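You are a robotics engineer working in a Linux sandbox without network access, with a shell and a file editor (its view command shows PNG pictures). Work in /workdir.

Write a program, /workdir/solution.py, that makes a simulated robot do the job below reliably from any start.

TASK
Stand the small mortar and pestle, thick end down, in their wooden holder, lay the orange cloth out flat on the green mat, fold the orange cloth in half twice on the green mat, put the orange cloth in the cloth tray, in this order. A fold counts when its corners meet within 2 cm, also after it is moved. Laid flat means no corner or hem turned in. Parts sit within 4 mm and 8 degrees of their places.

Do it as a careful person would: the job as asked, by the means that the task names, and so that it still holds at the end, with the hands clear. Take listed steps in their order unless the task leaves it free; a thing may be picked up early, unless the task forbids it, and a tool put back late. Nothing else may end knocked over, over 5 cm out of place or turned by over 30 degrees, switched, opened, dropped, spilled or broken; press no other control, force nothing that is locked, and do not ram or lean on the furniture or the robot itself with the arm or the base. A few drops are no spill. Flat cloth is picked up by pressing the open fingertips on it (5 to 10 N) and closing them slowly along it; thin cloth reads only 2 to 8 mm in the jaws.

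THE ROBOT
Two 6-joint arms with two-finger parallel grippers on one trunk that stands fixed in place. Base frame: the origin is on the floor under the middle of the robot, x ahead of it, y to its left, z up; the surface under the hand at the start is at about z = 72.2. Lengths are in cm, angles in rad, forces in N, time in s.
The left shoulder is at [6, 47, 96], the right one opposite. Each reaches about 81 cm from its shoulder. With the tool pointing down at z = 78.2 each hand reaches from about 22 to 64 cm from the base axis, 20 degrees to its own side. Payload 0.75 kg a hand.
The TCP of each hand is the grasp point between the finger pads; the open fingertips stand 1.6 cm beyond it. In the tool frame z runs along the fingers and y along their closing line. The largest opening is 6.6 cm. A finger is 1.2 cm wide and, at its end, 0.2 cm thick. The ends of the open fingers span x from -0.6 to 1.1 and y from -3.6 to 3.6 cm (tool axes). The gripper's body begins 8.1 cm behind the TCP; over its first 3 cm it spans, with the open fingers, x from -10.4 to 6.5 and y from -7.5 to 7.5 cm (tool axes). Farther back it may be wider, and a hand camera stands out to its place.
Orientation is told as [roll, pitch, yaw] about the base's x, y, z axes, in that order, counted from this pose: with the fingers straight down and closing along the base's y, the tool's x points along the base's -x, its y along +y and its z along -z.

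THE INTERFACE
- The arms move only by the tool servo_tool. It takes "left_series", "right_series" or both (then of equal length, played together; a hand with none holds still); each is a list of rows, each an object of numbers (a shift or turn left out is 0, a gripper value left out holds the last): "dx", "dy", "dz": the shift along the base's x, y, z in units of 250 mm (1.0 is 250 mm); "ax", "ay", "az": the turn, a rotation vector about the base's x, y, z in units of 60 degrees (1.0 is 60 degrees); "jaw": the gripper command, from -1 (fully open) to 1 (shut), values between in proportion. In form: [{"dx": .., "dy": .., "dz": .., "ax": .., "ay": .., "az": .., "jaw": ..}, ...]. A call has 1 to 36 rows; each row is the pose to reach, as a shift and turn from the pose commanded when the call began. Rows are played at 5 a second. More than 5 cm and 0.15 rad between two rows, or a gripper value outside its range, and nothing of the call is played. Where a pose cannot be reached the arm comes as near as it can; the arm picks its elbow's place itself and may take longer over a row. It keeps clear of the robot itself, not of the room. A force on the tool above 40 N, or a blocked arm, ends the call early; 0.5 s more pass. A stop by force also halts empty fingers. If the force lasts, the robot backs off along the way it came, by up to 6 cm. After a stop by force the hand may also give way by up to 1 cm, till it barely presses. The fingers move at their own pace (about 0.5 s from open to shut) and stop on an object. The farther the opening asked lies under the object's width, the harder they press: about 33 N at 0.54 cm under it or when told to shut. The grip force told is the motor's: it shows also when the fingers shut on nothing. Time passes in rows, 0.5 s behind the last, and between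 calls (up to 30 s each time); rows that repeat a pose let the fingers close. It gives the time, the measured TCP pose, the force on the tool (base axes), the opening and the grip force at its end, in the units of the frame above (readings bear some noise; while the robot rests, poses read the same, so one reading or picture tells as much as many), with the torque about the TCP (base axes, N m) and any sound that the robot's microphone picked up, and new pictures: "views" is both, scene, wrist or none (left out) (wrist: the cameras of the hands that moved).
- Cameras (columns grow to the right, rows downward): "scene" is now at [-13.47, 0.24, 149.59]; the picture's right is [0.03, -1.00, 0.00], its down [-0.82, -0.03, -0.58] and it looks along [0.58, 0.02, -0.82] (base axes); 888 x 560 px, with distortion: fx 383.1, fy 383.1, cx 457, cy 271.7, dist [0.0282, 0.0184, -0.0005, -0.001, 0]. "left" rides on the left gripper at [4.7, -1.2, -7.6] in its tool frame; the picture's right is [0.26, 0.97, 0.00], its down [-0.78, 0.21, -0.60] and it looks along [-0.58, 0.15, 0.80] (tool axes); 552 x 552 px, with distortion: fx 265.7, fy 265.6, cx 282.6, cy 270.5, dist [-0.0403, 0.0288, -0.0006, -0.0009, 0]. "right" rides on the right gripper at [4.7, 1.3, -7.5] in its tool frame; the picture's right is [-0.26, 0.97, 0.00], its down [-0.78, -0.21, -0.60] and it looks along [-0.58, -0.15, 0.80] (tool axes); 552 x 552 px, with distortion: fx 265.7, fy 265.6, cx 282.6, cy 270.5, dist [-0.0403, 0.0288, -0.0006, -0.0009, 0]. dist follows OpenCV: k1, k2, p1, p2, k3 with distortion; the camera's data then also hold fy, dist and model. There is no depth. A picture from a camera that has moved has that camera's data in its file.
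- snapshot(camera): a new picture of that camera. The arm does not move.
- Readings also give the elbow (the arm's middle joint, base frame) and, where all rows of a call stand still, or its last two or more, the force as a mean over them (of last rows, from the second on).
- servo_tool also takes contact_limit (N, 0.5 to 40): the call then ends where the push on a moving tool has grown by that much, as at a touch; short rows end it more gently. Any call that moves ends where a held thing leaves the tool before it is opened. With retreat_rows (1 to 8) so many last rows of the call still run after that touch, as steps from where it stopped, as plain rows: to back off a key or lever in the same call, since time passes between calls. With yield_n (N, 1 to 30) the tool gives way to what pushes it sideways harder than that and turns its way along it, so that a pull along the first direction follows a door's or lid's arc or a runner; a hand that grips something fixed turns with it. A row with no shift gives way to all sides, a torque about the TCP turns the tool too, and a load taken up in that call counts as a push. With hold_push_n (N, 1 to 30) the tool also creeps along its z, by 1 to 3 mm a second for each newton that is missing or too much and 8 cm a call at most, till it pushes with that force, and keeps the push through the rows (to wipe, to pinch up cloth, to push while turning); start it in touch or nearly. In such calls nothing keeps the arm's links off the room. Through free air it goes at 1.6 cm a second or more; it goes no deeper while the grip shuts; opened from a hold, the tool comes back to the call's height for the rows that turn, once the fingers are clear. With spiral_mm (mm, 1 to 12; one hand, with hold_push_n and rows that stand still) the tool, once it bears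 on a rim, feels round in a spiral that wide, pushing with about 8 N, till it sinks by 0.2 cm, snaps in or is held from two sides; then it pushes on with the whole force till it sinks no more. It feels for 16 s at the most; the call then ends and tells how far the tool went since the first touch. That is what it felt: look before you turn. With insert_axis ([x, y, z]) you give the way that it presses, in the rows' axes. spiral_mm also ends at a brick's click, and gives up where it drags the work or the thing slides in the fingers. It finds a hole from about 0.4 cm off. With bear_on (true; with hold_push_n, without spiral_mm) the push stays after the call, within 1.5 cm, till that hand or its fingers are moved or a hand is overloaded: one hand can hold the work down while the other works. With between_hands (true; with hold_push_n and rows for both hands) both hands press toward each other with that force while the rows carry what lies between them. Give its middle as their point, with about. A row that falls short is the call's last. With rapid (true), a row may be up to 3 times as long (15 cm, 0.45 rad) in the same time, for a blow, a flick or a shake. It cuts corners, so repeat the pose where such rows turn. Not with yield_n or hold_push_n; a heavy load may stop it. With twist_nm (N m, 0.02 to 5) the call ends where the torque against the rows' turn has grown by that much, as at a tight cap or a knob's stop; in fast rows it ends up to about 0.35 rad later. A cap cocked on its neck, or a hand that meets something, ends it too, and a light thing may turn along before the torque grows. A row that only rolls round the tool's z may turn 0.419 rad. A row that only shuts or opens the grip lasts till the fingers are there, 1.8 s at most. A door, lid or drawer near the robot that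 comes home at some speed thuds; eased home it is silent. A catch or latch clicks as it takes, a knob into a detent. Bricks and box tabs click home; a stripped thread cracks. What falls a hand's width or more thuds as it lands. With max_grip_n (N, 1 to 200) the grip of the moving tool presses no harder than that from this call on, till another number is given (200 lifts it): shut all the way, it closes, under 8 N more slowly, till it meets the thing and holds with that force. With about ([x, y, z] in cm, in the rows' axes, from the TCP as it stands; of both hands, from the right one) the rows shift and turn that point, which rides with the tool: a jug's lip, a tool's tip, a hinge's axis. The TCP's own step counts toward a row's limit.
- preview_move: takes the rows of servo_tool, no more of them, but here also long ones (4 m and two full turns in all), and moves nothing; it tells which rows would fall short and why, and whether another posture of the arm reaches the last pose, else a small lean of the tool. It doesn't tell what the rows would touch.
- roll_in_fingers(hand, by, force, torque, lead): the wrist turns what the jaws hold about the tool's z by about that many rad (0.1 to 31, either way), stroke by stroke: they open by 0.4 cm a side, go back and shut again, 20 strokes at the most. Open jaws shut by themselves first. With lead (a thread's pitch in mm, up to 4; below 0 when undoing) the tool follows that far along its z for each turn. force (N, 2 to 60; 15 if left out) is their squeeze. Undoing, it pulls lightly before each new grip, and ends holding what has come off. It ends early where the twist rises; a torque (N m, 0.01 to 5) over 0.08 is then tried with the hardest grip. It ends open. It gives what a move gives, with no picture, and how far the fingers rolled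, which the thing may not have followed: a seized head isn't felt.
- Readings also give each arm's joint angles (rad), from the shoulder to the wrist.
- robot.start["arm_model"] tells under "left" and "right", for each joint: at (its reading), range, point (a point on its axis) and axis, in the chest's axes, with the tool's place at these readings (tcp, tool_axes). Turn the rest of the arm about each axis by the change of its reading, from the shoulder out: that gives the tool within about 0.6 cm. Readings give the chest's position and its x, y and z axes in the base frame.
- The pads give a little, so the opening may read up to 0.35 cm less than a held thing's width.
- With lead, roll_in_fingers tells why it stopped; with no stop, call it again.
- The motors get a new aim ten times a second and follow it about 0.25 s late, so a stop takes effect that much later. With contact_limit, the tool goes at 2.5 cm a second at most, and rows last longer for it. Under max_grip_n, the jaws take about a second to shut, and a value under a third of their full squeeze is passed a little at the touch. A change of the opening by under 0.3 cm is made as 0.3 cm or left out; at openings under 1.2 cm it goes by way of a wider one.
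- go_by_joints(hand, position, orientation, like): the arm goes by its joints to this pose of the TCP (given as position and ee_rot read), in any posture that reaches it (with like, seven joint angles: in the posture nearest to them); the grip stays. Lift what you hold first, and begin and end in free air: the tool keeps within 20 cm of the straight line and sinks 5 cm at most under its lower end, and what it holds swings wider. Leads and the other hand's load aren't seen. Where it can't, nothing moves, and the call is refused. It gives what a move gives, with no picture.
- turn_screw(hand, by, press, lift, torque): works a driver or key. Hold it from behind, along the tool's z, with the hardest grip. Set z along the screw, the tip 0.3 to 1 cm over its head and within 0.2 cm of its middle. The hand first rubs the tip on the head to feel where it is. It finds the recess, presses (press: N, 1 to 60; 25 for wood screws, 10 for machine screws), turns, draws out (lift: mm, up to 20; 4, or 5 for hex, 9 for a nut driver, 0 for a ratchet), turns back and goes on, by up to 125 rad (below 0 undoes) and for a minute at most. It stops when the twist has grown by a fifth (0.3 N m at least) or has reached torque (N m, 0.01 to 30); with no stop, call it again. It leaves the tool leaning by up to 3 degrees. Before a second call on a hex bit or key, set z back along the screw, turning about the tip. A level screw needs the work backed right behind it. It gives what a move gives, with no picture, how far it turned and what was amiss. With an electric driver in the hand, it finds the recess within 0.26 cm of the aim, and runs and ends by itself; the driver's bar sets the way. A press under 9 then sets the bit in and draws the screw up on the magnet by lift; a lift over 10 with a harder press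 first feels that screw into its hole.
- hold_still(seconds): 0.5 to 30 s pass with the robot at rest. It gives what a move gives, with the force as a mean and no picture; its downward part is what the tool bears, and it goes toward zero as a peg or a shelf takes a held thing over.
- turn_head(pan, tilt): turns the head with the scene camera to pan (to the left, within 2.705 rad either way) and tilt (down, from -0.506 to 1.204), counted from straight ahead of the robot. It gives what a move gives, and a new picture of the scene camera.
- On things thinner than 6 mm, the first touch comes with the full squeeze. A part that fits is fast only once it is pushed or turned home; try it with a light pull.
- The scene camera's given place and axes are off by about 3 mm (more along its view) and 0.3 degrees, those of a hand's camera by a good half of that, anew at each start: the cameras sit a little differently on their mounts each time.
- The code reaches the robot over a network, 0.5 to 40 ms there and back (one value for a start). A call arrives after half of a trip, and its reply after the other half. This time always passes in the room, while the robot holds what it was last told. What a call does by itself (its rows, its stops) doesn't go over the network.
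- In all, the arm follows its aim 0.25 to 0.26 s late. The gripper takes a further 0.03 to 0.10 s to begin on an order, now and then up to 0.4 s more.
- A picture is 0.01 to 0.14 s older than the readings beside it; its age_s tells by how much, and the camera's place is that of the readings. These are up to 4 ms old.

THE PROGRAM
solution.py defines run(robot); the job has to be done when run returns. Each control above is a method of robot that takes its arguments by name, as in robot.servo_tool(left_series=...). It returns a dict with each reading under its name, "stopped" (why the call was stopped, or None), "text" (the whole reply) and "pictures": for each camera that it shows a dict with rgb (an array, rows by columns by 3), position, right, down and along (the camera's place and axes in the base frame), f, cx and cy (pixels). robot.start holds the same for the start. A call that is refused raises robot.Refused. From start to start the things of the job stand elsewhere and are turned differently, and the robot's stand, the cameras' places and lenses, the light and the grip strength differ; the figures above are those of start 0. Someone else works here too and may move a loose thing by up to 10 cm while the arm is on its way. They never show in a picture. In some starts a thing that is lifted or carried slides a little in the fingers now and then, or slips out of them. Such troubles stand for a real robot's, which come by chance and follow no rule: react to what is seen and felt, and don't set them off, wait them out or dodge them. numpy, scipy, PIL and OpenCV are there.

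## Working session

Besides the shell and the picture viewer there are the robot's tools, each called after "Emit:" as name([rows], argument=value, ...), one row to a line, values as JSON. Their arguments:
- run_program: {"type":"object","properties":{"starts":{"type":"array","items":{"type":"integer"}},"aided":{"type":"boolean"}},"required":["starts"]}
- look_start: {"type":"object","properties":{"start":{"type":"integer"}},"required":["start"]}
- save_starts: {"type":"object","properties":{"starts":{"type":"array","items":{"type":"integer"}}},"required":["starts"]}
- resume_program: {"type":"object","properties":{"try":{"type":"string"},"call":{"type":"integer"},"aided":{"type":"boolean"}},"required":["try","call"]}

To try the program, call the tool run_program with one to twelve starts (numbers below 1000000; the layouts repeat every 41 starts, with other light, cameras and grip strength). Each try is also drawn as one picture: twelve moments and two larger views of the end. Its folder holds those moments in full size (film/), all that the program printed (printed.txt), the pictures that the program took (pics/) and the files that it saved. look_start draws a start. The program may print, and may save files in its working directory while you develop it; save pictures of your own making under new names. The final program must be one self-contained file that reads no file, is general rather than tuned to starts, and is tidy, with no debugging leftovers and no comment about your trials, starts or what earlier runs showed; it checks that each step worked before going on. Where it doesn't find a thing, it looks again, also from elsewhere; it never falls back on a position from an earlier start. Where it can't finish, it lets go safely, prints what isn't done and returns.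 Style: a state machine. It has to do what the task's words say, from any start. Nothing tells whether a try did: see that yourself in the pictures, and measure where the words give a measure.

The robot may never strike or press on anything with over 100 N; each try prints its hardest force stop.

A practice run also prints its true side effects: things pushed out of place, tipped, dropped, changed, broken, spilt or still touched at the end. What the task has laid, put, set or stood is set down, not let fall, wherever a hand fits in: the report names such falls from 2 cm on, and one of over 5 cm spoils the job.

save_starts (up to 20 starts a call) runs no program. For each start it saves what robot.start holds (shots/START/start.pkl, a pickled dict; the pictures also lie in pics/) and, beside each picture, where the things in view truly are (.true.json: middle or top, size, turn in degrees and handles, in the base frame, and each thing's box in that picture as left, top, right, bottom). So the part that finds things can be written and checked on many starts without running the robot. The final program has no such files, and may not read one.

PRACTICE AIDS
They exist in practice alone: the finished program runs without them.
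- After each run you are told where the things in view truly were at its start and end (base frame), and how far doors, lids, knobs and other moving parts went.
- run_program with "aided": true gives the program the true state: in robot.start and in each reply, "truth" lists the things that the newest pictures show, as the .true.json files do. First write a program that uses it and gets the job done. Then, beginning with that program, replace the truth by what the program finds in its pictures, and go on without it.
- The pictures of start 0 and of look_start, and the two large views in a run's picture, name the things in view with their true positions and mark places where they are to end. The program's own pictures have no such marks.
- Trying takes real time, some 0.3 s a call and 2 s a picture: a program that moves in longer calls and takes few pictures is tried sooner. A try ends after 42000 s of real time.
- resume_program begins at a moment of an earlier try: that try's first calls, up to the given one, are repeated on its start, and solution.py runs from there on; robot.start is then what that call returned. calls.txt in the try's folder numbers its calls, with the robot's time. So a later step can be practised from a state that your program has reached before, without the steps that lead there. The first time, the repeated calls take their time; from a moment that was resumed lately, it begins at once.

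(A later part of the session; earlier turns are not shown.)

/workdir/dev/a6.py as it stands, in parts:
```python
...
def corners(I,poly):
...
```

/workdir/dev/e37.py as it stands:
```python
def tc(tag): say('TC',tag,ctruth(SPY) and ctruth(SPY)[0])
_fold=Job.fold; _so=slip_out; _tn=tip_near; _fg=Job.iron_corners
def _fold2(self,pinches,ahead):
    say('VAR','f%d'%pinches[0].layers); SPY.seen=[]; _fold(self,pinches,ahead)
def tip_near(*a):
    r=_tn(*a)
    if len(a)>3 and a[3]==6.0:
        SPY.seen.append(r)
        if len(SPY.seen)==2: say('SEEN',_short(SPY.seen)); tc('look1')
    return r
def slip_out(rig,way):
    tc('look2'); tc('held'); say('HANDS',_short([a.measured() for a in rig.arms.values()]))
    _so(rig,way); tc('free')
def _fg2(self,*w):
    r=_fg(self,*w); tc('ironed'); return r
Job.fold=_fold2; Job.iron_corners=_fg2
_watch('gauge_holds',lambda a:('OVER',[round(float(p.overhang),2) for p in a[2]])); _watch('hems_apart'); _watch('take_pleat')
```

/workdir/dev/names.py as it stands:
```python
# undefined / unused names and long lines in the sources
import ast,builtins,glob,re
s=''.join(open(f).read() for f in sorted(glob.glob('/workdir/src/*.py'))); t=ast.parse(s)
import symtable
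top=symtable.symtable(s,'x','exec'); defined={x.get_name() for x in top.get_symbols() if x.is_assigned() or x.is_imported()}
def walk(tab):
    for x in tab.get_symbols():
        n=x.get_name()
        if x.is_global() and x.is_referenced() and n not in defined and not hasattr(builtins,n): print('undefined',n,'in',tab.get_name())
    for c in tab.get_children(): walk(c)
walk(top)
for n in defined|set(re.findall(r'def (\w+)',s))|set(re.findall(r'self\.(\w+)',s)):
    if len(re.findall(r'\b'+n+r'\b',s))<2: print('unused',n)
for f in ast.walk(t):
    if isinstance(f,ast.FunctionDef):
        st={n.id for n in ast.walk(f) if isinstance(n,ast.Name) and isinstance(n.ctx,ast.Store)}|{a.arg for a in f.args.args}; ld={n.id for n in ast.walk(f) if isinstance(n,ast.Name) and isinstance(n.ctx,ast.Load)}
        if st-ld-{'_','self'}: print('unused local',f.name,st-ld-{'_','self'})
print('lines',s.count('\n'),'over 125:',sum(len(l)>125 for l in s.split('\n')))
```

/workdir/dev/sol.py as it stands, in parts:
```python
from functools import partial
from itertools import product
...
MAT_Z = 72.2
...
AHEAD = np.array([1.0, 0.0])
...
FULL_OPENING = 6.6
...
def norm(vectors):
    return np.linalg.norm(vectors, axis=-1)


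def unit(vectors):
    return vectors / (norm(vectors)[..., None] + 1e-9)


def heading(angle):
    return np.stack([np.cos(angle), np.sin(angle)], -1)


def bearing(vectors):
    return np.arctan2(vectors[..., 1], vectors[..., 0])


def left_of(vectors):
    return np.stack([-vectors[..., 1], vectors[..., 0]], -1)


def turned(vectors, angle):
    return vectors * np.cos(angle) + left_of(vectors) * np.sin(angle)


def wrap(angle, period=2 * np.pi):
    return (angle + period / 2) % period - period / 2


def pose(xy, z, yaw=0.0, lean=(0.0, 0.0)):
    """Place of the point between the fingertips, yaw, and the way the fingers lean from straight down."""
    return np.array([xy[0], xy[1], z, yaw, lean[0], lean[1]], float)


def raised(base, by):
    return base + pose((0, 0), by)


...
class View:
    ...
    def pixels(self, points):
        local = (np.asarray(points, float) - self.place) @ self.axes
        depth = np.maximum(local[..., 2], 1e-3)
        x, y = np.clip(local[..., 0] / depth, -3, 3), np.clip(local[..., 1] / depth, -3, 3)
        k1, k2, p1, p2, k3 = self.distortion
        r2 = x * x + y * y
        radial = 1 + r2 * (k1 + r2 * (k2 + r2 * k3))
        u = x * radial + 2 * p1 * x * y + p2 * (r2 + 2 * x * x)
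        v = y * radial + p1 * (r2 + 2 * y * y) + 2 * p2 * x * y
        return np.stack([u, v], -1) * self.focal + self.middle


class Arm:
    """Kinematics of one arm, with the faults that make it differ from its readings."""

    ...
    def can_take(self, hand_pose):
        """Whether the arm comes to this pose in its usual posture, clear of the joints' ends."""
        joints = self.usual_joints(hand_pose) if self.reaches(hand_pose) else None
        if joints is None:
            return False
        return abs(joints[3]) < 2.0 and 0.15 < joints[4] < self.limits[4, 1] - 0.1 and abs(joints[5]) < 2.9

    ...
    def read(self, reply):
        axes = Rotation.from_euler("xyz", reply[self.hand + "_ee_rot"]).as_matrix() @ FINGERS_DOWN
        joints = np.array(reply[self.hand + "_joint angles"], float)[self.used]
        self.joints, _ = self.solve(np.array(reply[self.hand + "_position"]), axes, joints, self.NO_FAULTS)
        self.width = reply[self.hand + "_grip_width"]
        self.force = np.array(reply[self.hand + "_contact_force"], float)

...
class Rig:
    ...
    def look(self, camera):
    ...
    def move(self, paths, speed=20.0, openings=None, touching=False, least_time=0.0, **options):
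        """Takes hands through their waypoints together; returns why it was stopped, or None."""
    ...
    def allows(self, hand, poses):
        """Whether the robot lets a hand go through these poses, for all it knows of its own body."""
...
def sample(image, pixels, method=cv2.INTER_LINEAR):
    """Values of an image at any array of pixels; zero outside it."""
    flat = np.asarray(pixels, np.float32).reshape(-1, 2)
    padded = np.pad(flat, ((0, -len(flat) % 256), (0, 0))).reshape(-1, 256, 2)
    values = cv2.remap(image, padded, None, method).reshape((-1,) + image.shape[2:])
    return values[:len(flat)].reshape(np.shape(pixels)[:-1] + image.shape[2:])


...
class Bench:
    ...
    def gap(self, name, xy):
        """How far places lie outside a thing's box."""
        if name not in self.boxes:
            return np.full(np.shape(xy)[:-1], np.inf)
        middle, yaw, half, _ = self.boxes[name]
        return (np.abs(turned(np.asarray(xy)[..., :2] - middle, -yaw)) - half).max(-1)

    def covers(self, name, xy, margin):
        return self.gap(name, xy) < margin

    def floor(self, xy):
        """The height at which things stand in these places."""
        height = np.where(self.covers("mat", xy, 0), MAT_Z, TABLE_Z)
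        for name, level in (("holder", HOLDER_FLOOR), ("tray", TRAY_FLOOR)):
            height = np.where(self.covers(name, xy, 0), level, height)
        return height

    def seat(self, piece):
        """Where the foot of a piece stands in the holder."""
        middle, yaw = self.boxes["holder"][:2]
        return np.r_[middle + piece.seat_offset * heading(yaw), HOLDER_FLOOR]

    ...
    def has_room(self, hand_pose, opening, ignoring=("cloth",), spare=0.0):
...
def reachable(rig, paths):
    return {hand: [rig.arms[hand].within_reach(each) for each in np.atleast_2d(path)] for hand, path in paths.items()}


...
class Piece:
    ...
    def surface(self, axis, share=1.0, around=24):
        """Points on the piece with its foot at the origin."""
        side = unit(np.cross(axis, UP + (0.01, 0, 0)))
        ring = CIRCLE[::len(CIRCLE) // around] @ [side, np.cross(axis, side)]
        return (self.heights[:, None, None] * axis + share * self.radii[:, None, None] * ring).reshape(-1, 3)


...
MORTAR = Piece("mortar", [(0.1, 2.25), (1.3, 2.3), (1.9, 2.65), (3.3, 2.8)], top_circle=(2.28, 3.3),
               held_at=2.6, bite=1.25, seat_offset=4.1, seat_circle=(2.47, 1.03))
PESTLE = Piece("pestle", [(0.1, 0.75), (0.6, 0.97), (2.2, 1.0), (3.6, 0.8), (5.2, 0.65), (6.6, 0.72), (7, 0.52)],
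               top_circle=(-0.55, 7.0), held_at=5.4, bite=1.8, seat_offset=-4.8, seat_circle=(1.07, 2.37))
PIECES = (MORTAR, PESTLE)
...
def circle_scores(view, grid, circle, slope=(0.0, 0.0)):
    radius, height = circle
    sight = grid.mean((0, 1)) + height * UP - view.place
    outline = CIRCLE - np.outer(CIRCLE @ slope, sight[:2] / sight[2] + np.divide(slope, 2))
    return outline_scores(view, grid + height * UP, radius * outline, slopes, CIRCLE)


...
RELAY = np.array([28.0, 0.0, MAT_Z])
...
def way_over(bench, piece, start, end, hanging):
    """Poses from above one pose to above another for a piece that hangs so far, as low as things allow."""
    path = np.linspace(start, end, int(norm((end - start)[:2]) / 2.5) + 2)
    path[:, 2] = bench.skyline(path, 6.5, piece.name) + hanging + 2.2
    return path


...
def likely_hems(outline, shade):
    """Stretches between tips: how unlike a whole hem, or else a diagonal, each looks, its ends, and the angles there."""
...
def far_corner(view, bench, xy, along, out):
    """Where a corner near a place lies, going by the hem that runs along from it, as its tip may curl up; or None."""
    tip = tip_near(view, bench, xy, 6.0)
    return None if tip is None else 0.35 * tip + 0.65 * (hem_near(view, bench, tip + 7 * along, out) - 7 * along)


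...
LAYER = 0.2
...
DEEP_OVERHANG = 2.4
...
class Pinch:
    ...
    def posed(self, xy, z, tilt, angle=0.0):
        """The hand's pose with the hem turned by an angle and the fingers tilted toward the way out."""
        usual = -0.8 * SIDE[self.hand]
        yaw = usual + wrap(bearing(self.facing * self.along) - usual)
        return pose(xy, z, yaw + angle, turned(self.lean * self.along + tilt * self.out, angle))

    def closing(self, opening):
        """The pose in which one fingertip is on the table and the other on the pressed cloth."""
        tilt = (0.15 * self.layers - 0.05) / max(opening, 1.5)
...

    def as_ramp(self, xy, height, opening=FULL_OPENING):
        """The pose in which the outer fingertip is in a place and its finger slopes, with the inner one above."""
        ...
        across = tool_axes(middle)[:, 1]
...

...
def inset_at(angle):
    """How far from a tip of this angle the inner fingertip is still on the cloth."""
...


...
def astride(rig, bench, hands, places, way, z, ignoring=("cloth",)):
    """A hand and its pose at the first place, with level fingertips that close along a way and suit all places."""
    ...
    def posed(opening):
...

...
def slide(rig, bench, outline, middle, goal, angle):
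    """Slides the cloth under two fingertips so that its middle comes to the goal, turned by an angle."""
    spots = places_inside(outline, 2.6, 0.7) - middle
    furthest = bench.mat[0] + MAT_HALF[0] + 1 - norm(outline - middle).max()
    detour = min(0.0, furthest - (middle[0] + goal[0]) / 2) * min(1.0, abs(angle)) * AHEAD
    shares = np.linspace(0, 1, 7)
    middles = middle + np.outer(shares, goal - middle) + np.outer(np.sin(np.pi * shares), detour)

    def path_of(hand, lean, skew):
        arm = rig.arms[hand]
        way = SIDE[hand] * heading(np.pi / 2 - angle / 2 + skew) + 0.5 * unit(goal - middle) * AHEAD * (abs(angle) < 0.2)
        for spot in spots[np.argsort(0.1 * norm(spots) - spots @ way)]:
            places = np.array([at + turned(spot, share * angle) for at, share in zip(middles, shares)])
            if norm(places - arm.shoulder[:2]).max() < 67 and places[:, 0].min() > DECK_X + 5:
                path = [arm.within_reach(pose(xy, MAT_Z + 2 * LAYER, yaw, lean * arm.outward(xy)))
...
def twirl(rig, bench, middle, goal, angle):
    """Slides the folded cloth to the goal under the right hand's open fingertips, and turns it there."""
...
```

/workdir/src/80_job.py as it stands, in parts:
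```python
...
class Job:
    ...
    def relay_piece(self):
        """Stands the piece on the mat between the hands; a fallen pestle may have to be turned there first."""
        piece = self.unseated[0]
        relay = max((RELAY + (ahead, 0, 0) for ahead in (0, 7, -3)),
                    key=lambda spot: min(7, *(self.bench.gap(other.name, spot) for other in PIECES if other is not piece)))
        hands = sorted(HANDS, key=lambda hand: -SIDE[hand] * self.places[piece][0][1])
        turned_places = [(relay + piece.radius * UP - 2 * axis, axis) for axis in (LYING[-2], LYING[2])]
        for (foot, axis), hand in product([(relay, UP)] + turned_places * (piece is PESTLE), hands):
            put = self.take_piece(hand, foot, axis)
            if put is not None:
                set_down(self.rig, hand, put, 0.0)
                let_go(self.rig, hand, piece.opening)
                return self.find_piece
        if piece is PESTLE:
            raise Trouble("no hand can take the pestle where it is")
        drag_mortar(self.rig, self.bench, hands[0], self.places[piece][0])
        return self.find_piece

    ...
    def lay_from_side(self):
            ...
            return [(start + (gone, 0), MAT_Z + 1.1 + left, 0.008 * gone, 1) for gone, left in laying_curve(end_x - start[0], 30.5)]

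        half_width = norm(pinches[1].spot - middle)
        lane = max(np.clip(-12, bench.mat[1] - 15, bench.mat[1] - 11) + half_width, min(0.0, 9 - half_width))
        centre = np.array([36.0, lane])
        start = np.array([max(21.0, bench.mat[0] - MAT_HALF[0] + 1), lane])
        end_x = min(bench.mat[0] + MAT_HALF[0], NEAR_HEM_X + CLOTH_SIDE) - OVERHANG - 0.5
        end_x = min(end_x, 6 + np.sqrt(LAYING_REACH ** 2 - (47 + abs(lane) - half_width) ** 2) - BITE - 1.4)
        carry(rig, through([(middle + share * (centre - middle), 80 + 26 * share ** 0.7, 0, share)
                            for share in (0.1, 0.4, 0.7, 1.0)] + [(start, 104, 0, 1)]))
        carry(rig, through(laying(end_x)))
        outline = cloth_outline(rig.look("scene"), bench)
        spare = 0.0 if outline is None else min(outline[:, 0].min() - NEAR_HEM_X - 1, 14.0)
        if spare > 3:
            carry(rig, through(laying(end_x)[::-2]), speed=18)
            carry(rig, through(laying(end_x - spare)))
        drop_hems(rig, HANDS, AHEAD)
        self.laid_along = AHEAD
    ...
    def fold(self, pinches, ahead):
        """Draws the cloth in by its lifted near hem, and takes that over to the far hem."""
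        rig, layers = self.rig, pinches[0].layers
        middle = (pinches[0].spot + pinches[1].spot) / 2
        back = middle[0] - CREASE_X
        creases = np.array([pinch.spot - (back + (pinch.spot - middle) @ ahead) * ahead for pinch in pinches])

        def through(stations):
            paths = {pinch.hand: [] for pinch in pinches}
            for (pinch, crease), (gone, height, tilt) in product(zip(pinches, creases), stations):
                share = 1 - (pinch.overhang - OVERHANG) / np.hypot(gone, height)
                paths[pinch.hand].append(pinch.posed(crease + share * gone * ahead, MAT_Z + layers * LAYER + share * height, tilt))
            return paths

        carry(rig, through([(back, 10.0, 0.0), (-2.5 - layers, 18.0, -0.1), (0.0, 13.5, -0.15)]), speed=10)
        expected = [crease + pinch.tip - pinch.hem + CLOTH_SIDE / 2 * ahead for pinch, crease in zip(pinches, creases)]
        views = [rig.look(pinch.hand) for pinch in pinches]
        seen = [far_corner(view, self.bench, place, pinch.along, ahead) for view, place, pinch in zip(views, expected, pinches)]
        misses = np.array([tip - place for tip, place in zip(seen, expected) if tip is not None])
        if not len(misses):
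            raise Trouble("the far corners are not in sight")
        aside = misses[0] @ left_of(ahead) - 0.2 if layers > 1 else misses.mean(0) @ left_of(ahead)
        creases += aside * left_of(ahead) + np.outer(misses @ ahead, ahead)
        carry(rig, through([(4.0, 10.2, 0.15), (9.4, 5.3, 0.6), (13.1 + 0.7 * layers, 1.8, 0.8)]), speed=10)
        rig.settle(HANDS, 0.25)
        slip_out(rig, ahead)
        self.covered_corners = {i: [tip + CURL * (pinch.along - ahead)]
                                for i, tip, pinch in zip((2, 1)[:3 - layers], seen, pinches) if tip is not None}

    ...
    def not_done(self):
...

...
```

```bash
cd /workdir && python3 dev/sub.py 60 '            if all(abs(pinch.closing(0.0)[3] + squaring(pair)) < 2 and pinch.fits(rig, bench) for pinch in pair) \
                    and hands_apart([pinch.closing(0.0) for pinch in pair]):
                return pair' '            if all(abs(pinch.closing(0.0)[3] + squaring(pair)) < 2 and pinch.fits(rig, bench) for pinch in pair) \
                    and all(map(hands_apart, product(*(pinch.nearest_poses() for pinch in pair)))):
                return pair' '    def fits(self, rig' '    def nearest_poses(self):
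        """How near the hand may come to the hem'"'"'s other end, on the cloth and above it."""
        return [shifted(backed_off(self.closing(0.0), by), 0.6 * self.along) for by in (0, HOVER)]

    def fits(self, rig' 'pinch.closing(pinch.opening), 7)' 'pinch.closing(pinch.opening), HOVER)' 'BITE = 2.6\n' 'BITE = 2.6\nHOVER = 7.0\n' && python3 dev/sub.py 80 '        yaw, run = (-0.3, 45) if hand == "left" else (0.0, 24)
        way = left_of(heading(yaw))
        start = np.array([36.0, max(self.bench.mat[1] - 17, -13.0)])' '        start = np.array([36.0, max(self.bench.mat[1] - 17, -13.0)])
        yaw, run = (-0.3, 45) if hand == "left" else (0.0, 11 - start[1])
        way = left_of(heading(yaw))' '        forward = np.sign(turned(pinches[0].out, angle)[0])
' '        forward = np.sign(turned(pinches[0].out, angle)[0])
        for pinch in pinches:
            pinch.lean = max(pinch.lean, 0.05)
' 'MOST_STATES = 400' 'MOST_STATES = 600'; cat src/40_pieces.py src/45_stand.py
```

```text
# ---------------------------------------------------------------- seeing the holder, the tray and the stone pieces

CIRCLE = heading(np.linspace(0, 2 * np.pi, 120, endpoint=False))
HOLDER_HALF = np.array([8.5, 4.0])
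HOLDER_FLOOR = 72.8
HOLDER_TOP = 75.4
TRAY_HALF = np.array([10.05, 10.3])
TRAY_FLOOR = 72.4
TRAY_RIM = 74.5


class Piece:
    """A turned stone piece: its radii by height, the circle on its top, where it is held, and its seat in the holder."""

    def __init__(self, name, profile, top_circle, held_at, bite, seat_offset, seat_circle):
        self.name, self.top_circle, self.held_at, self.bite = name, top_circle, held_at, bite
        self.seat_offset, self.seat_circle = seat_offset, seat_circle
        self.heights, self.radii = np.array(profile).T
        self.height, self.radius = self.heights.max(), self.radii.max()
        self.width = 2 * np.interp(held_at, self.heights, self.radii)
        self.opening = min(self.width + 2.6, FULL_OPENING)

    def box(self, foot, axis):
        reach = axis[:2] * self.height / 2
        return foot[:2] + reach, bearing(axis), (norm(reach) + self.radius, self.radius), (foot + self.surface(axis))[:, 2].max()

    def surface(self, axis, share=1.0, around=24):
        """Points on the piece with its foot at the origin."""
        side = unit(np.cross(axis, UP + (0.01, 0, 0)))
        ring = CIRCLE[::len(CIRCLE) // around] @ [side, np.cross(axis, side)]
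        return (self.heights[:, None, None] * axis + share * self.radii[:, None, None] * ring).reshape(-1, 3)


# A circle is a radius and a height; it is darker inside than outside, or brighter if the radius is below zero.
MORTAR = Piece("mortar", [(0.1, 2.25), (1.3, 2.3), (1.9, 2.65), (3.3, 2.8)], top_circle=(2.28, 3.3),
               held_at=2.6, bite=1.25, seat_offset=4.1, seat_circle=(2.47, 1.03))
PESTLE = Piece("pestle", [(0.1, 0.75), (0.6, 0.97), (2.2, 1.0), (3.6, 0.8), (5.2, 0.65), (6.6, 0.72), (7, 0.52)],
               top_circle=(-0.55, 7.0), held_at=5.4, bite=1.8, seat_offset=-4.8, seat_circle=(1.07, 2.37))
PIECES = (MORTAR, PESTLE)
LYING = list(np.column_stack([CIRCLE[::10], np.zeros(12)]))


def outline_scores(view, grid, outline, feature, weights):
    """How well an outline fits a feature of the picture's brightness, with its middle at each point of a level grid."""
    step = grid[0, 1, 0] - grid[0, 0, 0]
    margin = int(np.abs(outline).max() / step) + 2
    wider = np.pad(grid, ((margin, margin), (margin, margin), (0, 0)), "reflect", reflect_type="odd")
    plan = feature(cv2.GaussianBlur(sample(np.log(sum(channels(view, 0.6))), view.pixels(wider)), (0, 0), 0.8))
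    kernel = np.zeros((2 * margin + 1,) * 2 + plan.shape[2:], np.float32)
    columns, rows = np.round(outline / step).astype(int).T + margin
    np.add.at(kernel, (rows, columns), weights / len(outline))
    return cv2.matchTemplate(plan, kernel, cv2.TM_CCORR)


def slopes(level):
    slope = np.stack(np.gradient(level)[::-1], -1)
    return slope / np.hypot(norm(slope), 0.025)[..., None]


def dark_bands(level):
    return np.tanh(cv2.morphologyEx(level, cv2.MORPH_BLACKHAT, disk(6)) / 0.15)


def circle_scores(view, grid, circle, slope=(0.0, 0.0)):
    radius, height = circle
    sight = grid.mean((0, 1)) + height * UP - view.place
    outline = CIRCLE - np.outer(CIRCLE @ slope, sight[:2] / sight[2] + np.divide(slope, 2))
    return outline_scores(view, grid + height * UP, radius * outline, slopes, CIRCLE)


def best_of(grid, scores):
    best = np.unravel_index(scores.argmax(), scores.shape)
    return scores[best], grid[best][:2]


def find_circle(view, near, reach, circle, slope=(0.0, 0.0)):
    """Score and middle of a circle above a point or near it."""
    grid = grid_round(near, (reach, reach), 0.04, near[2])
    return best_of(grid, circle_scores(view, grid, circle, slope))


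def find_holder(view, bench):
    """Middle and yaw of the holder, from its empty socket and from its ring or the mortar in it."""
    grid = grid_round(bench.mat[:2] - (0, 28), (22, 26), 0.125, HOLDER_FLOOR)
    red, green, _ = channels(view, 2.0)
    sockets, rings = (circle_scores(view, grid, circle) * (sample(red / green, view.pixels(grid + circle[1] * UP)) > 1.12)
                      for circle in (PESTLE.seat_circle, MORTAR.seat_circle))
    rings = np.maximum(rings, circle_scores(view, grid, MORTAR.top_circle) * (MORTAR in bench.seated))
    socket_score, socket = best_of(grid, sockets)
    spaced = np.abs(norm(grid[..., :2] - socket) - MORTAR.seat_offset + PESTLE.seat_offset) < 0.4
    ring_score, ring = best_of(grid, rings * spaced)
    if min(socket_score, ring_score) < 0.35:
        return None
    return socket - PESTLE.seat_offset * unit(ring - socket), bearing(ring - socket)


def find_tray(view, bench):
    """Middle and yaw of the tray, from the shade on its four walls."""
    grid = grid_round(bench.mat[:2] - (0, 30), (15, 15), 0.25, (TRAY_RIM + TRAY_FLOOR) / 2)
    walls = (MAT_NORMALS[:, None] + np.linspace(-0.9, 0.9, 30)[:, None] * left_of(MAT_NORMALS)[:, None]) * TRAY_HALF
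    fits = []
    for yaw in np.linspace(-0.56, 0.56, 29):
        sides = [outline_scores(view, grid, turned(0.97 * wall, yaw), dark_bands, 1.0) for wall in walls]
        fits.append((*best_of(grid, np.abs(np.prod(sides, 0)) ** 0.25), yaw))
    score, middle, yaw = max(fits, key=lambda fit: fit[0])
    return (middle, yaw) if score > 0.3 else None


def clear_of_fingers(view):
    """The part of a hand's picture that its open fingers leave free."""
    free = np.ones(view.rgb.shape[:2], np.uint8)
    place, axes = view.tool
    for side in (1, -1):
        outline = view.pixels(place + FINGER_OUTLINE * (1, side, 1) @ axes.T)
        outline[[0, 3]] += 2000 * unit(outline[[0, 3]] - outline[[1, 2]])
        outline[[0, 3]] += 0.2 * (outline[[0, 3]] - outline[[3, 0]])
        cv2.fillConvexPoly(free, outline.astype(np.int32), 0)
    return cv2.erode(free, disk(8))


def plan_of(view, z):
    """Where each pixel's ray comes to a height."""
    height, width = view.rgb.shape[:2]
    pixels = np.stack(np.mgrid[1.5:height:4, 1.5:width:4][::-1], -1)
    return cv2.resize(view.on_plane(pixels, z).reshape(pixels.shape), (width, height))


def stone_map(view, bench):
    """Two values for each pixel of a hand's picture: whether it shows cream stone, and how much it tells."""
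    red, green, _ = channels(view, 1.0)
    tint = np.log(red / green) - view.cast
    on_mat = bench.covers("mat", plan_of(view, MAT_Z), -1.2)
    past_deck = np.minimum(*(plan_of(view, z)[..., 0] for z in (DECK_UNDERSIDE, DECK_Z))) > DECK_X - 0.3
    cream = tint / np.interp(green, (100, 160, 250), (0.1, 0.07, 0.025))
    stone = np.where(on_mat, np.interp(tint, (-0.22, -0.05), (0, 1)), np.interp(cream, (0.3, 0.7), (0, 1)))
    stone *= np.interp(tint, (0.15, 0.21), (1, 0))
    telling = np.interp(np.maximum(red, green), (40, 60), (0, 1)) * clear_of_fingers(view) * past_deck
    stone = cv2.morphologyEx((stone * telling).astype(np.float32), cv2.MORPH_OPEN, disk(2))
    return np.dstack([stone, telling]).astype(np.float32)


def silhouette(view, points):
    return cv2.convexHull(np.clip(view.pixels(points), -2000, 2000).astype(np.float32))[:, 0]


def stone_score(sights, piece, foot, axis):
    """How much more stone the pictures show just inside a piece's outline than just outside it."""
    points, sums = foot + piece.surface(axis), 0
    for view, stone in sights:
        outline = resampled(silhouette(view, points), count=48)
        out = left_of(unit(np.roll(outline, 1, 0) - np.roll(outline, -1, 0))) * view.focal[0] / norm(foot - view.place)
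        offsets = np.array([-0.6, -0.35, -0.15, 0.15, 0.35, 0.6])
        sums = sums + sample(stone, outline + offsets[:, None, None] * out).reshape(2, -1, 2).mean(1)
    inside, outside = sums[:, 0] / np.maximum(sums[:, 1], 0.5 + 0.2 * len(sights))
    return inside - outside


def fit_piece(sights, piece, foot, axis, freedoms):
    """Score, foot and axis of the piece, moved till it fits the pictures best.

    The freedoms count off: shifts along x and y, a turn on the level, a shift in height, and a tilt.
    """
    def placed(values):
        x, y, swing, z, tilt = np.pad(values, (0, 5 - len(values)))
        across = np.r_[left_of(heading(bearing(axis))), 0]
        new_axis = unit(axis + (swing * across + tilt * np.cross(across, axis)) / 3)
        return foot + (x, y, z) + (axis - new_axis) * piece.height / 2, new_axis

    simplex = np.vstack([np.zeros(freedoms), 0.2 * freedoms * np.eye(freedoms)])
    fit = minimize(lambda values: -stone_score(sights, piece, *placed(values)), simplex[0], method="Nelder-Mead",
                   options={"initial_simplex": simplex, "xatol": 0.02, "fatol": 0.002, "maxfev": 45 * freedoms})
    return -fit.fun, *placed(fit.x)


def seek_piece(sights, bench, piece, near, axes, freedoms, lift=0.0):
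    """Score, foot and axis of the best fit round a place."""
    grid, guesses = grid_round(near, (13, 18), 0.5, 0.0), []
    grid[..., 2] = bench.floor(grid) + lift
    for axis in axes:
        feet = grid + (1 - abs(axis[2])) * piece.radius * UP
        points = feet[:, :, None] + piece.surface(axis, 0.7, 4)
        sums = sum(sample(stone, view.pixels(points)).mean(2) for view, stone in sights)
        scores = cv2.GaussianBlur(sums[..., 0] / (sums[..., 1] + 0.2 * len(sights)), (0, 0), 0.6)
        peaks = (scores >= cv2.dilate(scores, disk(3))) & (scores > 0.25) & (grid[..., 0] > DECK_X - 2)
        guesses += [(score, foot, axis) for score, foot in zip(scores[peaks], feet[peaks])]
    guesses.sort(key=lambda guess: -guess[0])
    fits = [fit_piece(sights, piece, foot, axis, freedoms) for _, foot, axis in guesses[:4 + len(axes) // 2]]
    return max(fits, key=lambda fit: fit[0], default=(0.0, None, None))


def bowl_near(views, foot):
    """Where the mortar stands if the pictures agree on the rim of its bowl near a place, or None."""
    scores, middles = zip(*(find_circle(view, foot, 1.0, MORTAR.top_circle) for view in views))
    if min(scores) < 0.6 or norm(middles[0] - middles[-1]) > 0.4:
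        return None
    return np.r_[np.mean(middles, 0), foot[2]]


def spot_pieces(views, bench, near, least_score):
    """Foot and axis of each piece that hand pictures show round a place: standing, lying, or leaning on something."""
    sights, found = [(view, stone_map(view, bench)) for view in views], {}
    for piece, fallen in ((MORTAR, [UP]), (PESTLE, LYING)):
        best = seek_piece(sights, bench, piece, near, [UP], 2)
        if piece is MORTAR and 0.15 < best[0] < 0.7:
            foot = bowl_near(views, best[1])
            best = best if foot is None else (0.8, foot, UP)
        for freedoms, lift in ((3, 0.0), (5, 1.0)):
            if best[0] < 0.7:
                other = seek_piece(sights, bench, piece, near, fallen, freedoms, lift)
                best = other if other[0] > max(best[0] + 0.15, least_score + 0.08) and other[1][2] > TABLE_Z else best
        score, foot, axis = best
        if score > least_score:
            found[piece] = foot, axis
            for view, stone in sights:
                cv2.fillConvexPoly(stone, silhouette(view, foot + piece.surface(axis, 1.1)).astype(np.int32), 0)
    return found


def still_there(view, bench, piece, foot, axis):
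    """Whether a last picture from close by shows a piece in its place."""
    score, seen, _ = fit_piece([(view, stone_map(view, bench))], piece, foot, axis, 2)
    bowl = bowl_near([view], foot) if piece is MORTAR else None
    if bowl is not None:
        score, seen = 1.0, bowl
    return score > 0.25 and norm(seen - foot) < 1.4 - 0.8 * axis[2]


def seated_at(views, bench, piece):
    """Where pictures from two sides show the piece level and as deep as its seat lets it go; None if they don't."""
    def fits(slope):
        return zip(*(find_circle(view, bench.seat(piece), 1.4, piece.top_circle, slope) for view in views))

    scores, middles = fits((0.0, 0.0))
    tilted = piece is MORTAR and any(sum(next(fits(0.25 * way))) > sum(scores) for way in CIRCLE[::15])
    if tilted or min(scores) < 0.65 or norm(middles[0] - middles[1]) > 0.3:
        return None
    return np.mean(middles, 0)


# ---------------------------------------------------------------- handling the stone pieces

LOOKOUT_Z = 87.0
RELAY = np.array([28.0, 0.0, MAT_Z])
CANTS = sorted(0.15 * np.arange(-15, 16), key=abs)


def lookout(hand, place, aside=0.0):
    return pose((max(place[0] + 1.5, DECK_X + 6.5), place[1] + aside), LOOKOUT_Z, -0.26 * SIDE[hand])


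def views_round(rig, place):
    """Pictures of a place from either side of it."""
    hand = "left" if place[1] > 4 else "right"
    withdraw(rig, [OTHER[hand]])
    views = []
    for aside in np.copysign(6, rig.arms[hand].goal[1] - place[1]) * np.array([1, -1]):
        now = rig.arms[hand].goal
        travel(rig, {hand: [raised(now, max(0, LOOKOUT_Z - 3 - now[2])), lookout(hand, place, aside)]},
               openings={hand: FULL_OPENING})
        views.append(rig.look(hand))
    return views


def best_hold(rig, bench, hand, piece, foot, axis, cant):
    """The pose with the most room in which the fingers hold a piece at an angle to its axis, or None."""
    usual = -0.26 * SIDE[hand]
    tilt = np.arccos(axis[2])
    if tilt < 0.15:
        ways = [(usual + turn_by, cant) for turn_by in np.linspace(-1.8, 1.8, 19)]
    else:
        ways = [(usual + wrap(bearing(-way * axis) - usual), cant + way * tilt) for way in (1, -1)]
    middle = foot + piece.held_at * axis

    def crowding(way):
        fingers = middle[:2] + np.outer((1, -1), left_of(heading(way[0]))) * piece.opening / 2
        gap = min(bench.gap(name, fingers).min() for name in ("cloth", "mortar", "pestle") if name != piece.name)
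        return abs(way[0] - usual) - min(gap, 3.0)

    for yaw, pitch in sorted(ways, key=crowding):
        hold = backed_off(pose(middle, middle[2], yaw, pitch * heading(yaw)), -np.interp(abs(cant), (0, 0.7), (piece.bite, 0.5)))
        if (abs(pitch) < 1.2 and bench.has_room(hold, piece.opening, ("cloth", "holder", "tray", piece.name))
                and all(rig.arms[hand].can_take(raised(hold, by)) for by in (0, 6))):
            return hold
    return None


def way_over(bench, piece, start, end, hanging):
    """Poses from above one pose to above another for a piece that hangs so far, as low as things allow."""
    path = np.linspace(start, end, int(norm((end - start)[:2]) / 2.5) + 2)
    path[:, 2] = bench.skyline(path, 6.5, piece.name) + hanging + 2.2
    return path


def plan_transfer(rig, bench, hand, piece, source, target):
    """The hand's poses for picking a piece up and for putting it down, or None."""
    for cant in CANTS:
        ends = [best_hold(rig, bench, hand, piece, *place, cant) for place in (source, target)]
        if all(end is not None for end in ends) \
                and all(map(rig.arms[hand].can_take, way_over(bench, piece, *ends, ends[1][2] - bench.floor(target[0])))) \
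                and rig.allows(hand, [end + pose(-0.5 * AHEAD, by) for end in ends for by in (6, -0.8, 6)]):
            return ends
    return None


def pick_up(rig, bench, hand, piece, place, hold):
    """Grips a piece; returns how far the hand is off its planned hold, in the tool's axes."""
    arm = rig.arms[hand]
    over = backed_off(hold, 4.5)
    travel(rig, {hand: [raised(over, max(0, LOOKOUT_Z - 3 - over[2])), over]}, openings={hand: FULL_OPENING})
    rig.settle([hand])
    if not still_there(rig.look(hand), bench, piece, *place):
        raise Trouble(f"the {piece.name} is not where it was")
    rig.grip({hand: piece.opening})
    if rig.move({hand: hold}, speed=5):
        raise Trouble(f"the fingers did not get round the {piece.name}")
    rig.settle([hand])
    off = (arm.measured() - hold)[:3] @ tool_axes(hold) * (1, 0, 1)
    rig.grip({hand: piece.width - 1.0}, steps=6)
    rig.grip({hand: 0.0})
    if abs(arm.width - piece.width) > 0.8:
        let_go(rig, hand, piece.opening)
        raise Trouble(f"the {piece.name} is not in the fingers")
    return off


def convey(rig, bench, hand, piece, end, hanging):
    """Carries a piece that hangs so far under the fingertips to above a pose."""
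    for _ in range(3):
        path = way_over(bench, piece, rig.arms[hand].goal, end, hanging)
        stopped = any(rig.move(reachable(rig, {hand: part}), speed=14) for part in (path[0], path))
        if not holds(rig, hand, piece.width - 0.9):
            raise Trouble(f"the {piece.name} slipped out of the fingers")
        if not stopped:
            return
    raise Trouble(f"the hand with the {piece.name} keeps being stopped")


def set_down(rig, hand, hold, rim):
    """Lowers a held piece past a rim of that height till it stands; returns how far the hand stayed above the pose."""
    arm = rig.arms[hand]
    rig.move({hand: raised(hold, rim + 2.1)}, speed=6)
    rig.settle([hand], 0.2 if rim else 0.6)
    rig.move({hand: raised(hold, rim + 1.5)}, touching=True)
    unloaded = max(arm.force[2], 0.0)
    for height in np.arange(rim + 1.15, -1.6, -0.35):
        if rig.move({hand: raised(hold, height)}, touching=True) or arm.force[2] > unloaded + (9 if rim else 4):
            break
    return arm.measured()[2] - hold[2]


def let_go(rig, hand, opening):
    """Takes the push off what has been set down, opens the fingers and draws them off."""
    rig.move({hand: rig.arms[hand].measured()}, touching=True)
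    rig.grip({hand: min(rig.arms[hand].width + 0.4, opening)})
    rig.grip({hand: opening}, steps=3)
    travel(rig, {hand: backed_off(rig.arms[hand].goal, 4.5)}, speed=6)


def drag_mortar(rig, bench, hand, foot):
    """Takes the mortar by its wall and drags it ahead, out of a place where the hand has no room to lift it."""
    opening = 2.4
    sides = sorted((1, -1), key=lambda side: -bench.gap("pestle", foot[:2] + (0, 4 * side)))
    for side, angle, swerve in product(sides, (1.45, 1.3, 1.1), (0.0, 0.5, -0.5, 1.0, -1.0)):
        hold = pose(foot[:2] + (MORTAR.radius - 0.3) * heading(side * angle), foot[2] + MORTAR.height - 0.8, 0.0, (-0.45, 0))
        shifts = np.outer((0, 2, 4, 6), heading(swerve))
        if (bench.gap("pestle", foot[:2] + shifts[1:]).min() > MORTAR.radius + 0.5
                and all(bench.has_room(shifted(hold, shift), opening, ("cloth", "mortar")) for shift in shifts)
                and rig.allows(hand, [shifted(backed_off(hold, by), -0.2 * AHEAD) for by in (10, 0)])):
            break
    else:
        raise Trouble("no hand can take the mortar where it is")
    travel(rig, {hand: [backed_off(hold, 10), backed_off(hold, 3)]}, openings={hand: opening})
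    rig.settle([hand])
    travel(rig, {hand: hold}, speed=4)
    rig.grip({hand: 0.0}, steps=6)
    rig.move({hand: hold + pose(shifts[-1], 0.2)}, speed=4, touching=True)
    let_go(rig, hand, opening)


def unload(rig, hand):
    """Lowers whatever a hand holds till it rests, and lets it go."""
    arm = rig.arms[hand]
    height = arm.goal[2] - MAT_Z - 1.5
    if height > 1:
        set_down(rig, hand, arm.within_reach(raised(arm.goal, -height)), np.clip(height - 2.1, 0.0, 14.0))
    let_go(rig, hand, min(arm.width + 2.5, FULL_OPENING))
```

```bash
cd /workdir && awk 'length>120{print FILENAME":"FNR":"length": "$0}' src/*.py | sed -e 's/src\///' | cut -c1-190
```

```text
30_bench.py:15:125:     return norm(first[:, None] - second).min() > 4.5 and (first.mean(0) - second.mean(0))[:2] @ (poses[0] - poses[1])[:2] > 0
30_bench.py:58:123:         tops = np.max([self.covers(name, places, margin) * box[3] for name, box in self.boxes.items() if name != ignoring],
40_pieces.py:13:121:     """A turned stone piece: its radii by height, the circle on its top, where it is held, and its seat in the holder."""
40_pieces.py:25:129:         return foot[:2] + reach, bearing(axis), (norm(reach) + self.radius, self.radius), (foot + self.surface(axis))[:, 2].max()
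40_pieces.py:86:122:     sockets, rings = (circle_scores(view, grid, circle) * (sample(red / green, view.pixels(grid + circle[1] * UP)) > 1.12)
45_stand.py:41:129:         hold = backed_off(pose(middle, middle[2], yaw, pitch * heading(yaw)), -np.interp(abs(cant), (0, 0.7), (piece.bite, 0.5)))
45_stand.py:60:123:                 and all(map(rig.arms[hand].can_take, way_over(bench, piece, *ends, ends[1][2] - bench.floor(target[0])))) \
45_stand.py:125:125:         hold = pose(foot[:2] + (MORTAR.radius - 0.3) * heading(side * angle), foot[2] + MORTAR.height - 0.8, 0.0, (-0.45, 0))
50_cloth.py:33:121:     return (bearing(np.roll(outline, steps, 0) - outline) - bearing(np.roll(outline, -steps, 0) - outline)) % (2 * np.pi)
50_cloth.py:66:121:     """Stretches between tips: how unlike a whole hem, or else a diagonal, each looks, its ends, and the angles there."""
50_cloth.py:106:124:     unevenness = [shade(hems[i] + np.arange(0.5, 4, 0.25)[:, None, None] * left_of(ways[i])).std(0).sum() for i in range(4)]
50_cloth.py:187:124:     free = sample(clear_of_fingers(view).astype(np.float32), view.pixels(np.insert(outline, 2, MAT_Z + 0.2, axis=-1))) > 0.5
60_handle.py:114:129:         if all(bench.has_room(each, FULL_OPENING, ignoring) and rig.arms[hand].can_take(each + pose((0, 0), -0.5, 0, tilt * way))
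60_handle.py:165:121:             if not rig.move(reachable(rig, {pinch.hand: raised(pinch.closing(0.0), 2.5) for pinch in pinches}), speed=8):
60_handle.py:208:125:     hand, start = astride(rig, bench, hands, planted + np.outer((first, FULL_OPENING), way) / 2, way, MAT_Z + layers * LAYER)
60_handle.py:276:122:     rig.move({"left": opened.as_ramp(opened.hem + DEEP_OVERHANG * ahead, 0.8, 0.0)}, openings={"left": 0.0}, least_time=2)
60_handle.py:332:121:         way = SIDE[hand] * heading(np.pi / 2 - angle / 2 + skew) + 0.5 * unit(goal - middle) * AHEAD * (abs(angle) < 0.2)
60_handle.py:361:122:     path = reachable(rig, {"right": [pose(middle, z, yaw), pose(goal, z, yaw + 0.2 * angle), pose(goal, z, yaw + angle)]})
80_job.py:163:123:                     key=lambda spot: min(7, *(self.bench.gap(other.name, spot) for other in PIECES if other is not piece)))
80_job.py:301:125:             sides = [(doubt + 2 * max(0.0, left_of(unit(ends[0] - ends[1])) @ self.laid_along - 0.4), ends, inset_at(angles))
80_job.py:337:127:             return {pinch.hand: [pinch.posed(xy + turned(pinch.spot - middle, share * angle), z, lean * forward, share * angle)
80_job.py:341:132:             return [(start + (gone, 0), MAT_Z + 1.1 + left, 0.008 * gone, 1) for gone, left in laying_curve(end_x - start[0], 30.5)]
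80_job.py:381:127:             if -nearer - more < corners[:, 0].min() - near < leeway + more and abs(angle) < 0.12 and abs(middle[1] - lane) < 3:
80_job.py:412:131:                 paths[pinch.hand].append(pinch.posed(crease + share * gone * ahead, MAT_Z + layers * LAYER + share * height, tilt))
80_job.py:418:128:         seen = [far_corner(view, self.bench, place, pinch.along, ahead) for view, place, pinch in zip(views, expected, pinches)]
80_job.py:501:123:         twirl(rig, bench, corners.mean(0), entry - 15.5 * way, wrap(bearing(way) - bearing(corners[0] - corners[2])) + 0.1)
80_job.py:601:121:         print("Not done:", "; ".join(job.not_done()) + ".", *[f"Last trouble: {last}." for _, last in job.troubles[-1:]])
```

```bash
cd /workdir && cp -r src dev/src_v101 && cat > /tmp/tidy.py <<'E'
import re,glob
F={f[4:6]:f for f in glob.glob('src/*.py')}; S={k:open(f).read() for k,f in F.items()}
def r(k,a,b):
    assert S[k].count(a)==1,(k,a,S[k].count(a)); S[k]=S[k].replace(a,b)
for k in S:
    S[k]=re.sub(r'view\.pixels\(np\.insert\((.+?), 2, (MAT_Z[ +\d.]*), axis=-1\)\)',r'view.pixels_at(\1, \2)',S[k])
r('10','from functools import partial','''"""Stands the mortar and the pestle in their holder, lays the cloth flat, folds it twice and puts it in its tray.

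The states are the methods of Job, at the end. The arms are first calibrated on the mat's lines. The result of each
step is then judged in pictures, and a step that has failed is done again.
"""

from functools import partial''')
r('10','''        return np.stack([u, v], -1) * self.focal + self.middle
''','''        return np.stack([u, v], -1) * self.focal + self.middle

    def pixels_at(self, places, z):
        return self.pixels(np.insert(places, 2, z, axis=-1))
''')
r('30','''    return norm(first[:, None] - second).min() > 4.5 and (first.mean(0) - second.mean(0))[:2] @ (poses[0] - poses[1])[:2] > 0''',
'''    crossed = (first - second).mean(0)[:2] @ (poses[0] - poses[1])[:2] <= 0
    return norm(first[:, None] - second).min() > 4.5 and not crossed''')
r('30','''        tops = np.max([self.covers(name, places, margin) * box[3] for name, box in self.boxes.items() if name != ignoring],
                      0, initial=MAT_Z)''','''        tops = np.max([self.covers(name, places, margin) * box[3]
                       for name, box in self.boxes.items() if name != ignoring], 0, initial=MAT_Z)''')
r('40','where it is held, and its seat in the holder."""','where it is held, and its seat."""')
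r('40','''        reach = axis[:2] * self.height / 2
        return foot[:2] + reach, bearing(axis), (norm(reach) + self.radius, self.radius), (foot + self.surface(axis))[:, 2].max()''',
'''        reach, top = axis[:2] * self.height / 2, (foot + self.surface(axis))[:, 2].max()
        return foot[:2] + reach, bearing(axis), (norm(reach) + self.radius, self.radius), top''')
r('40','''    sockets, rings = (circle_scores(view, grid, circle) * (sample(''','''    sockets, rings = (circle_scores(view, grid, circle)
                      * (sample(''')
r('45','''    middle = foot + piece.held_at * axis
''','''    middle = foot + piece.held_at * axis
    bite = np.interp(abs(cant), (0, 0.7), (piece.bite, 0.5))
''')
r('45','-np.interp(abs(cant), (0, 0.7), (piece.bite, 0.5)))','-bite)')
r('45','''        if all(end is not None for end in ends) \\
                and all(map(rig.arms[hand].can_take, way_over(bench, piece, *ends, ends[1][2] - bench.floor(target[0])))) \\
                and rig.allows(hand, [end + pose(-0.5 * AHEAD, by) for end in ends for by in (6, -0.8, 6)]):
''','''        if any(end is None for end in ends):
            continue
        between = way_over(bench, piece, *ends, ends[1][2] - bench.floor(target[0]))
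        dips = [end + pose(-0.5 * AHEAD, by) for end in ends for by in (6, -0.8, 6)]
        if all(map(rig.arms[hand].can_take, between)) and rig.allows(hand, dips):
''')
r('45','''        hold = pose(foot[:2] + (MORTAR.radius - 0.3) * heading(side * angle), foot[2]''','''        wall = foot[:2] + (MORTAR.radius - 0.3) * heading(side * angle)
        hold = pose(wall, foot[2]''')
r('50','''    return (bearing(np.roll(outline, steps, 0) - outline) - bearing(np.roll(outline, -steps, 0) - outline)) % (2 * np.pi)''',
'''    back, forth = (bearing(np.roll(outline, by, 0) - outline) for by in (steps, -steps))
    return (back - forth) % (2 * np.pi)''')
r('50','each looks, its ends, and the angles there."""','each looks, its ends, and their angles."""')
r('50','''    unevenness = [shade(hems[i] + np.arange(0.5, 4, 0.25)[:, None, None] * left''','''    insets = np.arange(0.5, 4, 0.25)[:, None, None]
    unevenness = [shade(hems[i] + insets * left''')
r('60','''        if all(bench.has_room(each, FULL_OPENING, ignoring) and rig.arms[hand].can_take(each + pose((0, 0), -0.5, 0, tilt * way))
''','''        if all(bench.has_room(each, FULL_OPENING, ignoring)
               and rig.arms[hand].can_take(each + pose((0, 0), -0.5, 0, tilt * way))
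''')
r('60','''        for _ in range(3):
            if not rig.move(reachable(rig, {pinch.hand: raised(pinch.closing(0.0), 2.5) for pinch in pinches}), speed=8):''',
'''        lifted = reachable(rig, {pinch.hand: raised(pinch.closing(0.0), 2.5) for pinch in pinches})
        for _ in range(3):
            if not rig.move(lifted, speed=8):''')
r('60','''    hand, start = astride(rig, bench, hands, planted + np.outer((first, FULL_OPENING), way) / 2, way,''','''    middles = planted + np.outer((first, FULL_OPENING), way) / 2
    hand, start = astride(rig, bench, hands, middles, way,''')
r('60','''    rig.move({"left": opened.as_ramp(opened.hem + DEEP_OVERHANG * ahead, 0.8, 0.0)}, openings''','''    shut = opened.as_ramp(opened.hem + DEEP_OVERHANG * ahead, 0.8, 0.0)
    rig.move({"left": shut}, openings''')
r('60','''    shares = np.linspace(0, 1, 7)
    middles''','''    lead = 0.5 * unit(goal - middle) * AHEAD * (abs(angle) < 0.2)
    shares = np.linspace(0, 1, 7)
    middles''')
r('60',' + skew) + 0.5 * unit(goal - middle) * AHEAD * (abs(angle) < 0.2)',' + skew) + lead')
r('60','''    path = reachable(rig, {"right": [pose(middle, z, yaw), pose(goal, z, yaw + 0.2 * angle), pose(goal, z, yaw + angle)]})''',
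'''    stations = (middle, 0.0), (goal, 0.2), (goal, 1.0)
    path = reachable(rig, {"right": [pose(xy, z, yaw + share * angle) for xy, share in stations]})''')
r('80','''        relay = max((RELAY + (ahead, 0, 0) for ahead in (0, 7, -3)),
                    key=lambda spot: min(7, *(self.bench.gap(other.name, spot) for other in PIECES if other is not piece)))''',
'''        other = PESTLE if piece is MORTAR else MORTAR
        relay = max((RELAY + (ahead, 0, 0) for ahead in (0, 7, -3)),
                    key=lambda spot: min(7, self.bench.gap(other.name, spot)))''')
r('80','''            sides = [(doubt + 2 * max(0.0, left_of(unit(ends[0] - ends[1])) @ self.laid_along - 0.4), ends, inset_at(angles))
                     for doubt, ends, angles in likely_hems(self.outline, self.shade)]''','''            sides = []
            for doubt, ends, angles in likely_hems(self.outline, self.shade):
                leading = left_of(unit(ends[0] - ends[1])) @ self.laid_along
                sides.append((doubt + 2 * max(0.0, leading - 0.4), ends, inset_at(angles)))''')
r('80','''            return {pinch.hand: [pinch.posed(xy + turned(pinch.spot - middle, share * angle), z, lean * forward, share * angle)
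                                 for xy, z, lean, share in stations] for pinch in pinches}''','''            return {pinch.hand: [pinch.posed(xy + turned(pinch.spot - middle, swing), z, lean * forward, swing)
                                 for xy, z, lean, swing in stations] for pinch in pinches}''')
r('80','''0.008 * gone, 1) for gone''','''0.008 * gone, angle)
                    for gone''')
r('80','80 + 26 * share ** 0.7, 0, share)','80 + 26 * share ** 0.7, 0, share * angle)')
r('80','[(start, 104, 0, 1)]','[(start, 104, 0, angle)]')
r('80','''            if -nearer - more < corners[:, 0].min() - near < leeway + more and''','''            beyond = corners[:, 0].min() - near
            if -nearer - more < beyond < leeway + more and''')
r('80','''                paths[pinch.hand].append(pinch.posed(crease + share * gone * ahead, MAT_Z + layers * LAYER + share * height, tilt))''',
'''                z = MAT_Z + layers * LAYER + share * height
                paths[pinch.hand].append(pinch.posed(crease + share * gone * ahead, z, tilt))''')
r('80','''        views = [rig.look(pinch.hand) for pinch in pinches]
        seen = [far_corner(view, self.bench, place, pinch.along, ahead) for view, place, pinch in zip(views, expected, pinches)]''',
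'''        seen = [far_corner(rig.look(pinch.hand), self.bench, place, pinch.along, ahead)
                for pinch, place in zip(pinches, expected)]''')
r('80','''        twirl(rig, bench, corners.mean(0), entry - 15.5 * way, wrap(bearing(way) - bearing(corners[0] - corners[2])) + 0.1)''',
'''        swing = wrap(bearing(way) - bearing(corners[0] - corners[2]))
        twirl(rig, bench, corners.mean(0), entry - 15.5 * way, swing + 0.1)''')
r('80','''        print("Not done:", "; ".join(job.not_done()) + ".", *[f"Last trouble: {last}." for _, last in job.troubles[-1:]])''',
'''        print("Not done:", "; ".join(job.not_done()))
        if job.troubles:
            print("Last trouble:", job.troubles[-1][1])''')
for k in S: open(F[k],'w').write(S[k])
E
python3 /tmp/tidy.py && awk 'length>120{print FILENAME":"FNR":"length}' src/*.py; python3 dev/names.py; grep -n "notch_near\|covered_corners\|corner_gap" dev/x*.py dev/e37.py dev/harness.py | cut -c1-200; cat > dev/e44.py <<'E'
DEV_STATES=999; DEV_REAL=9000
E
dev/b dev/e44.py
```

```text
lines 2318 over 125: 0
dev/xjob.py:47:_watch('layer_ends'); _watch('corner_gap',lambda a:ctruth(SPY) and pairs(ctruth(SPY)[0])); _watch('corner_turned_in',lambda a:ctruth(SPY))
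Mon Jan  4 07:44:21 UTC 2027
```

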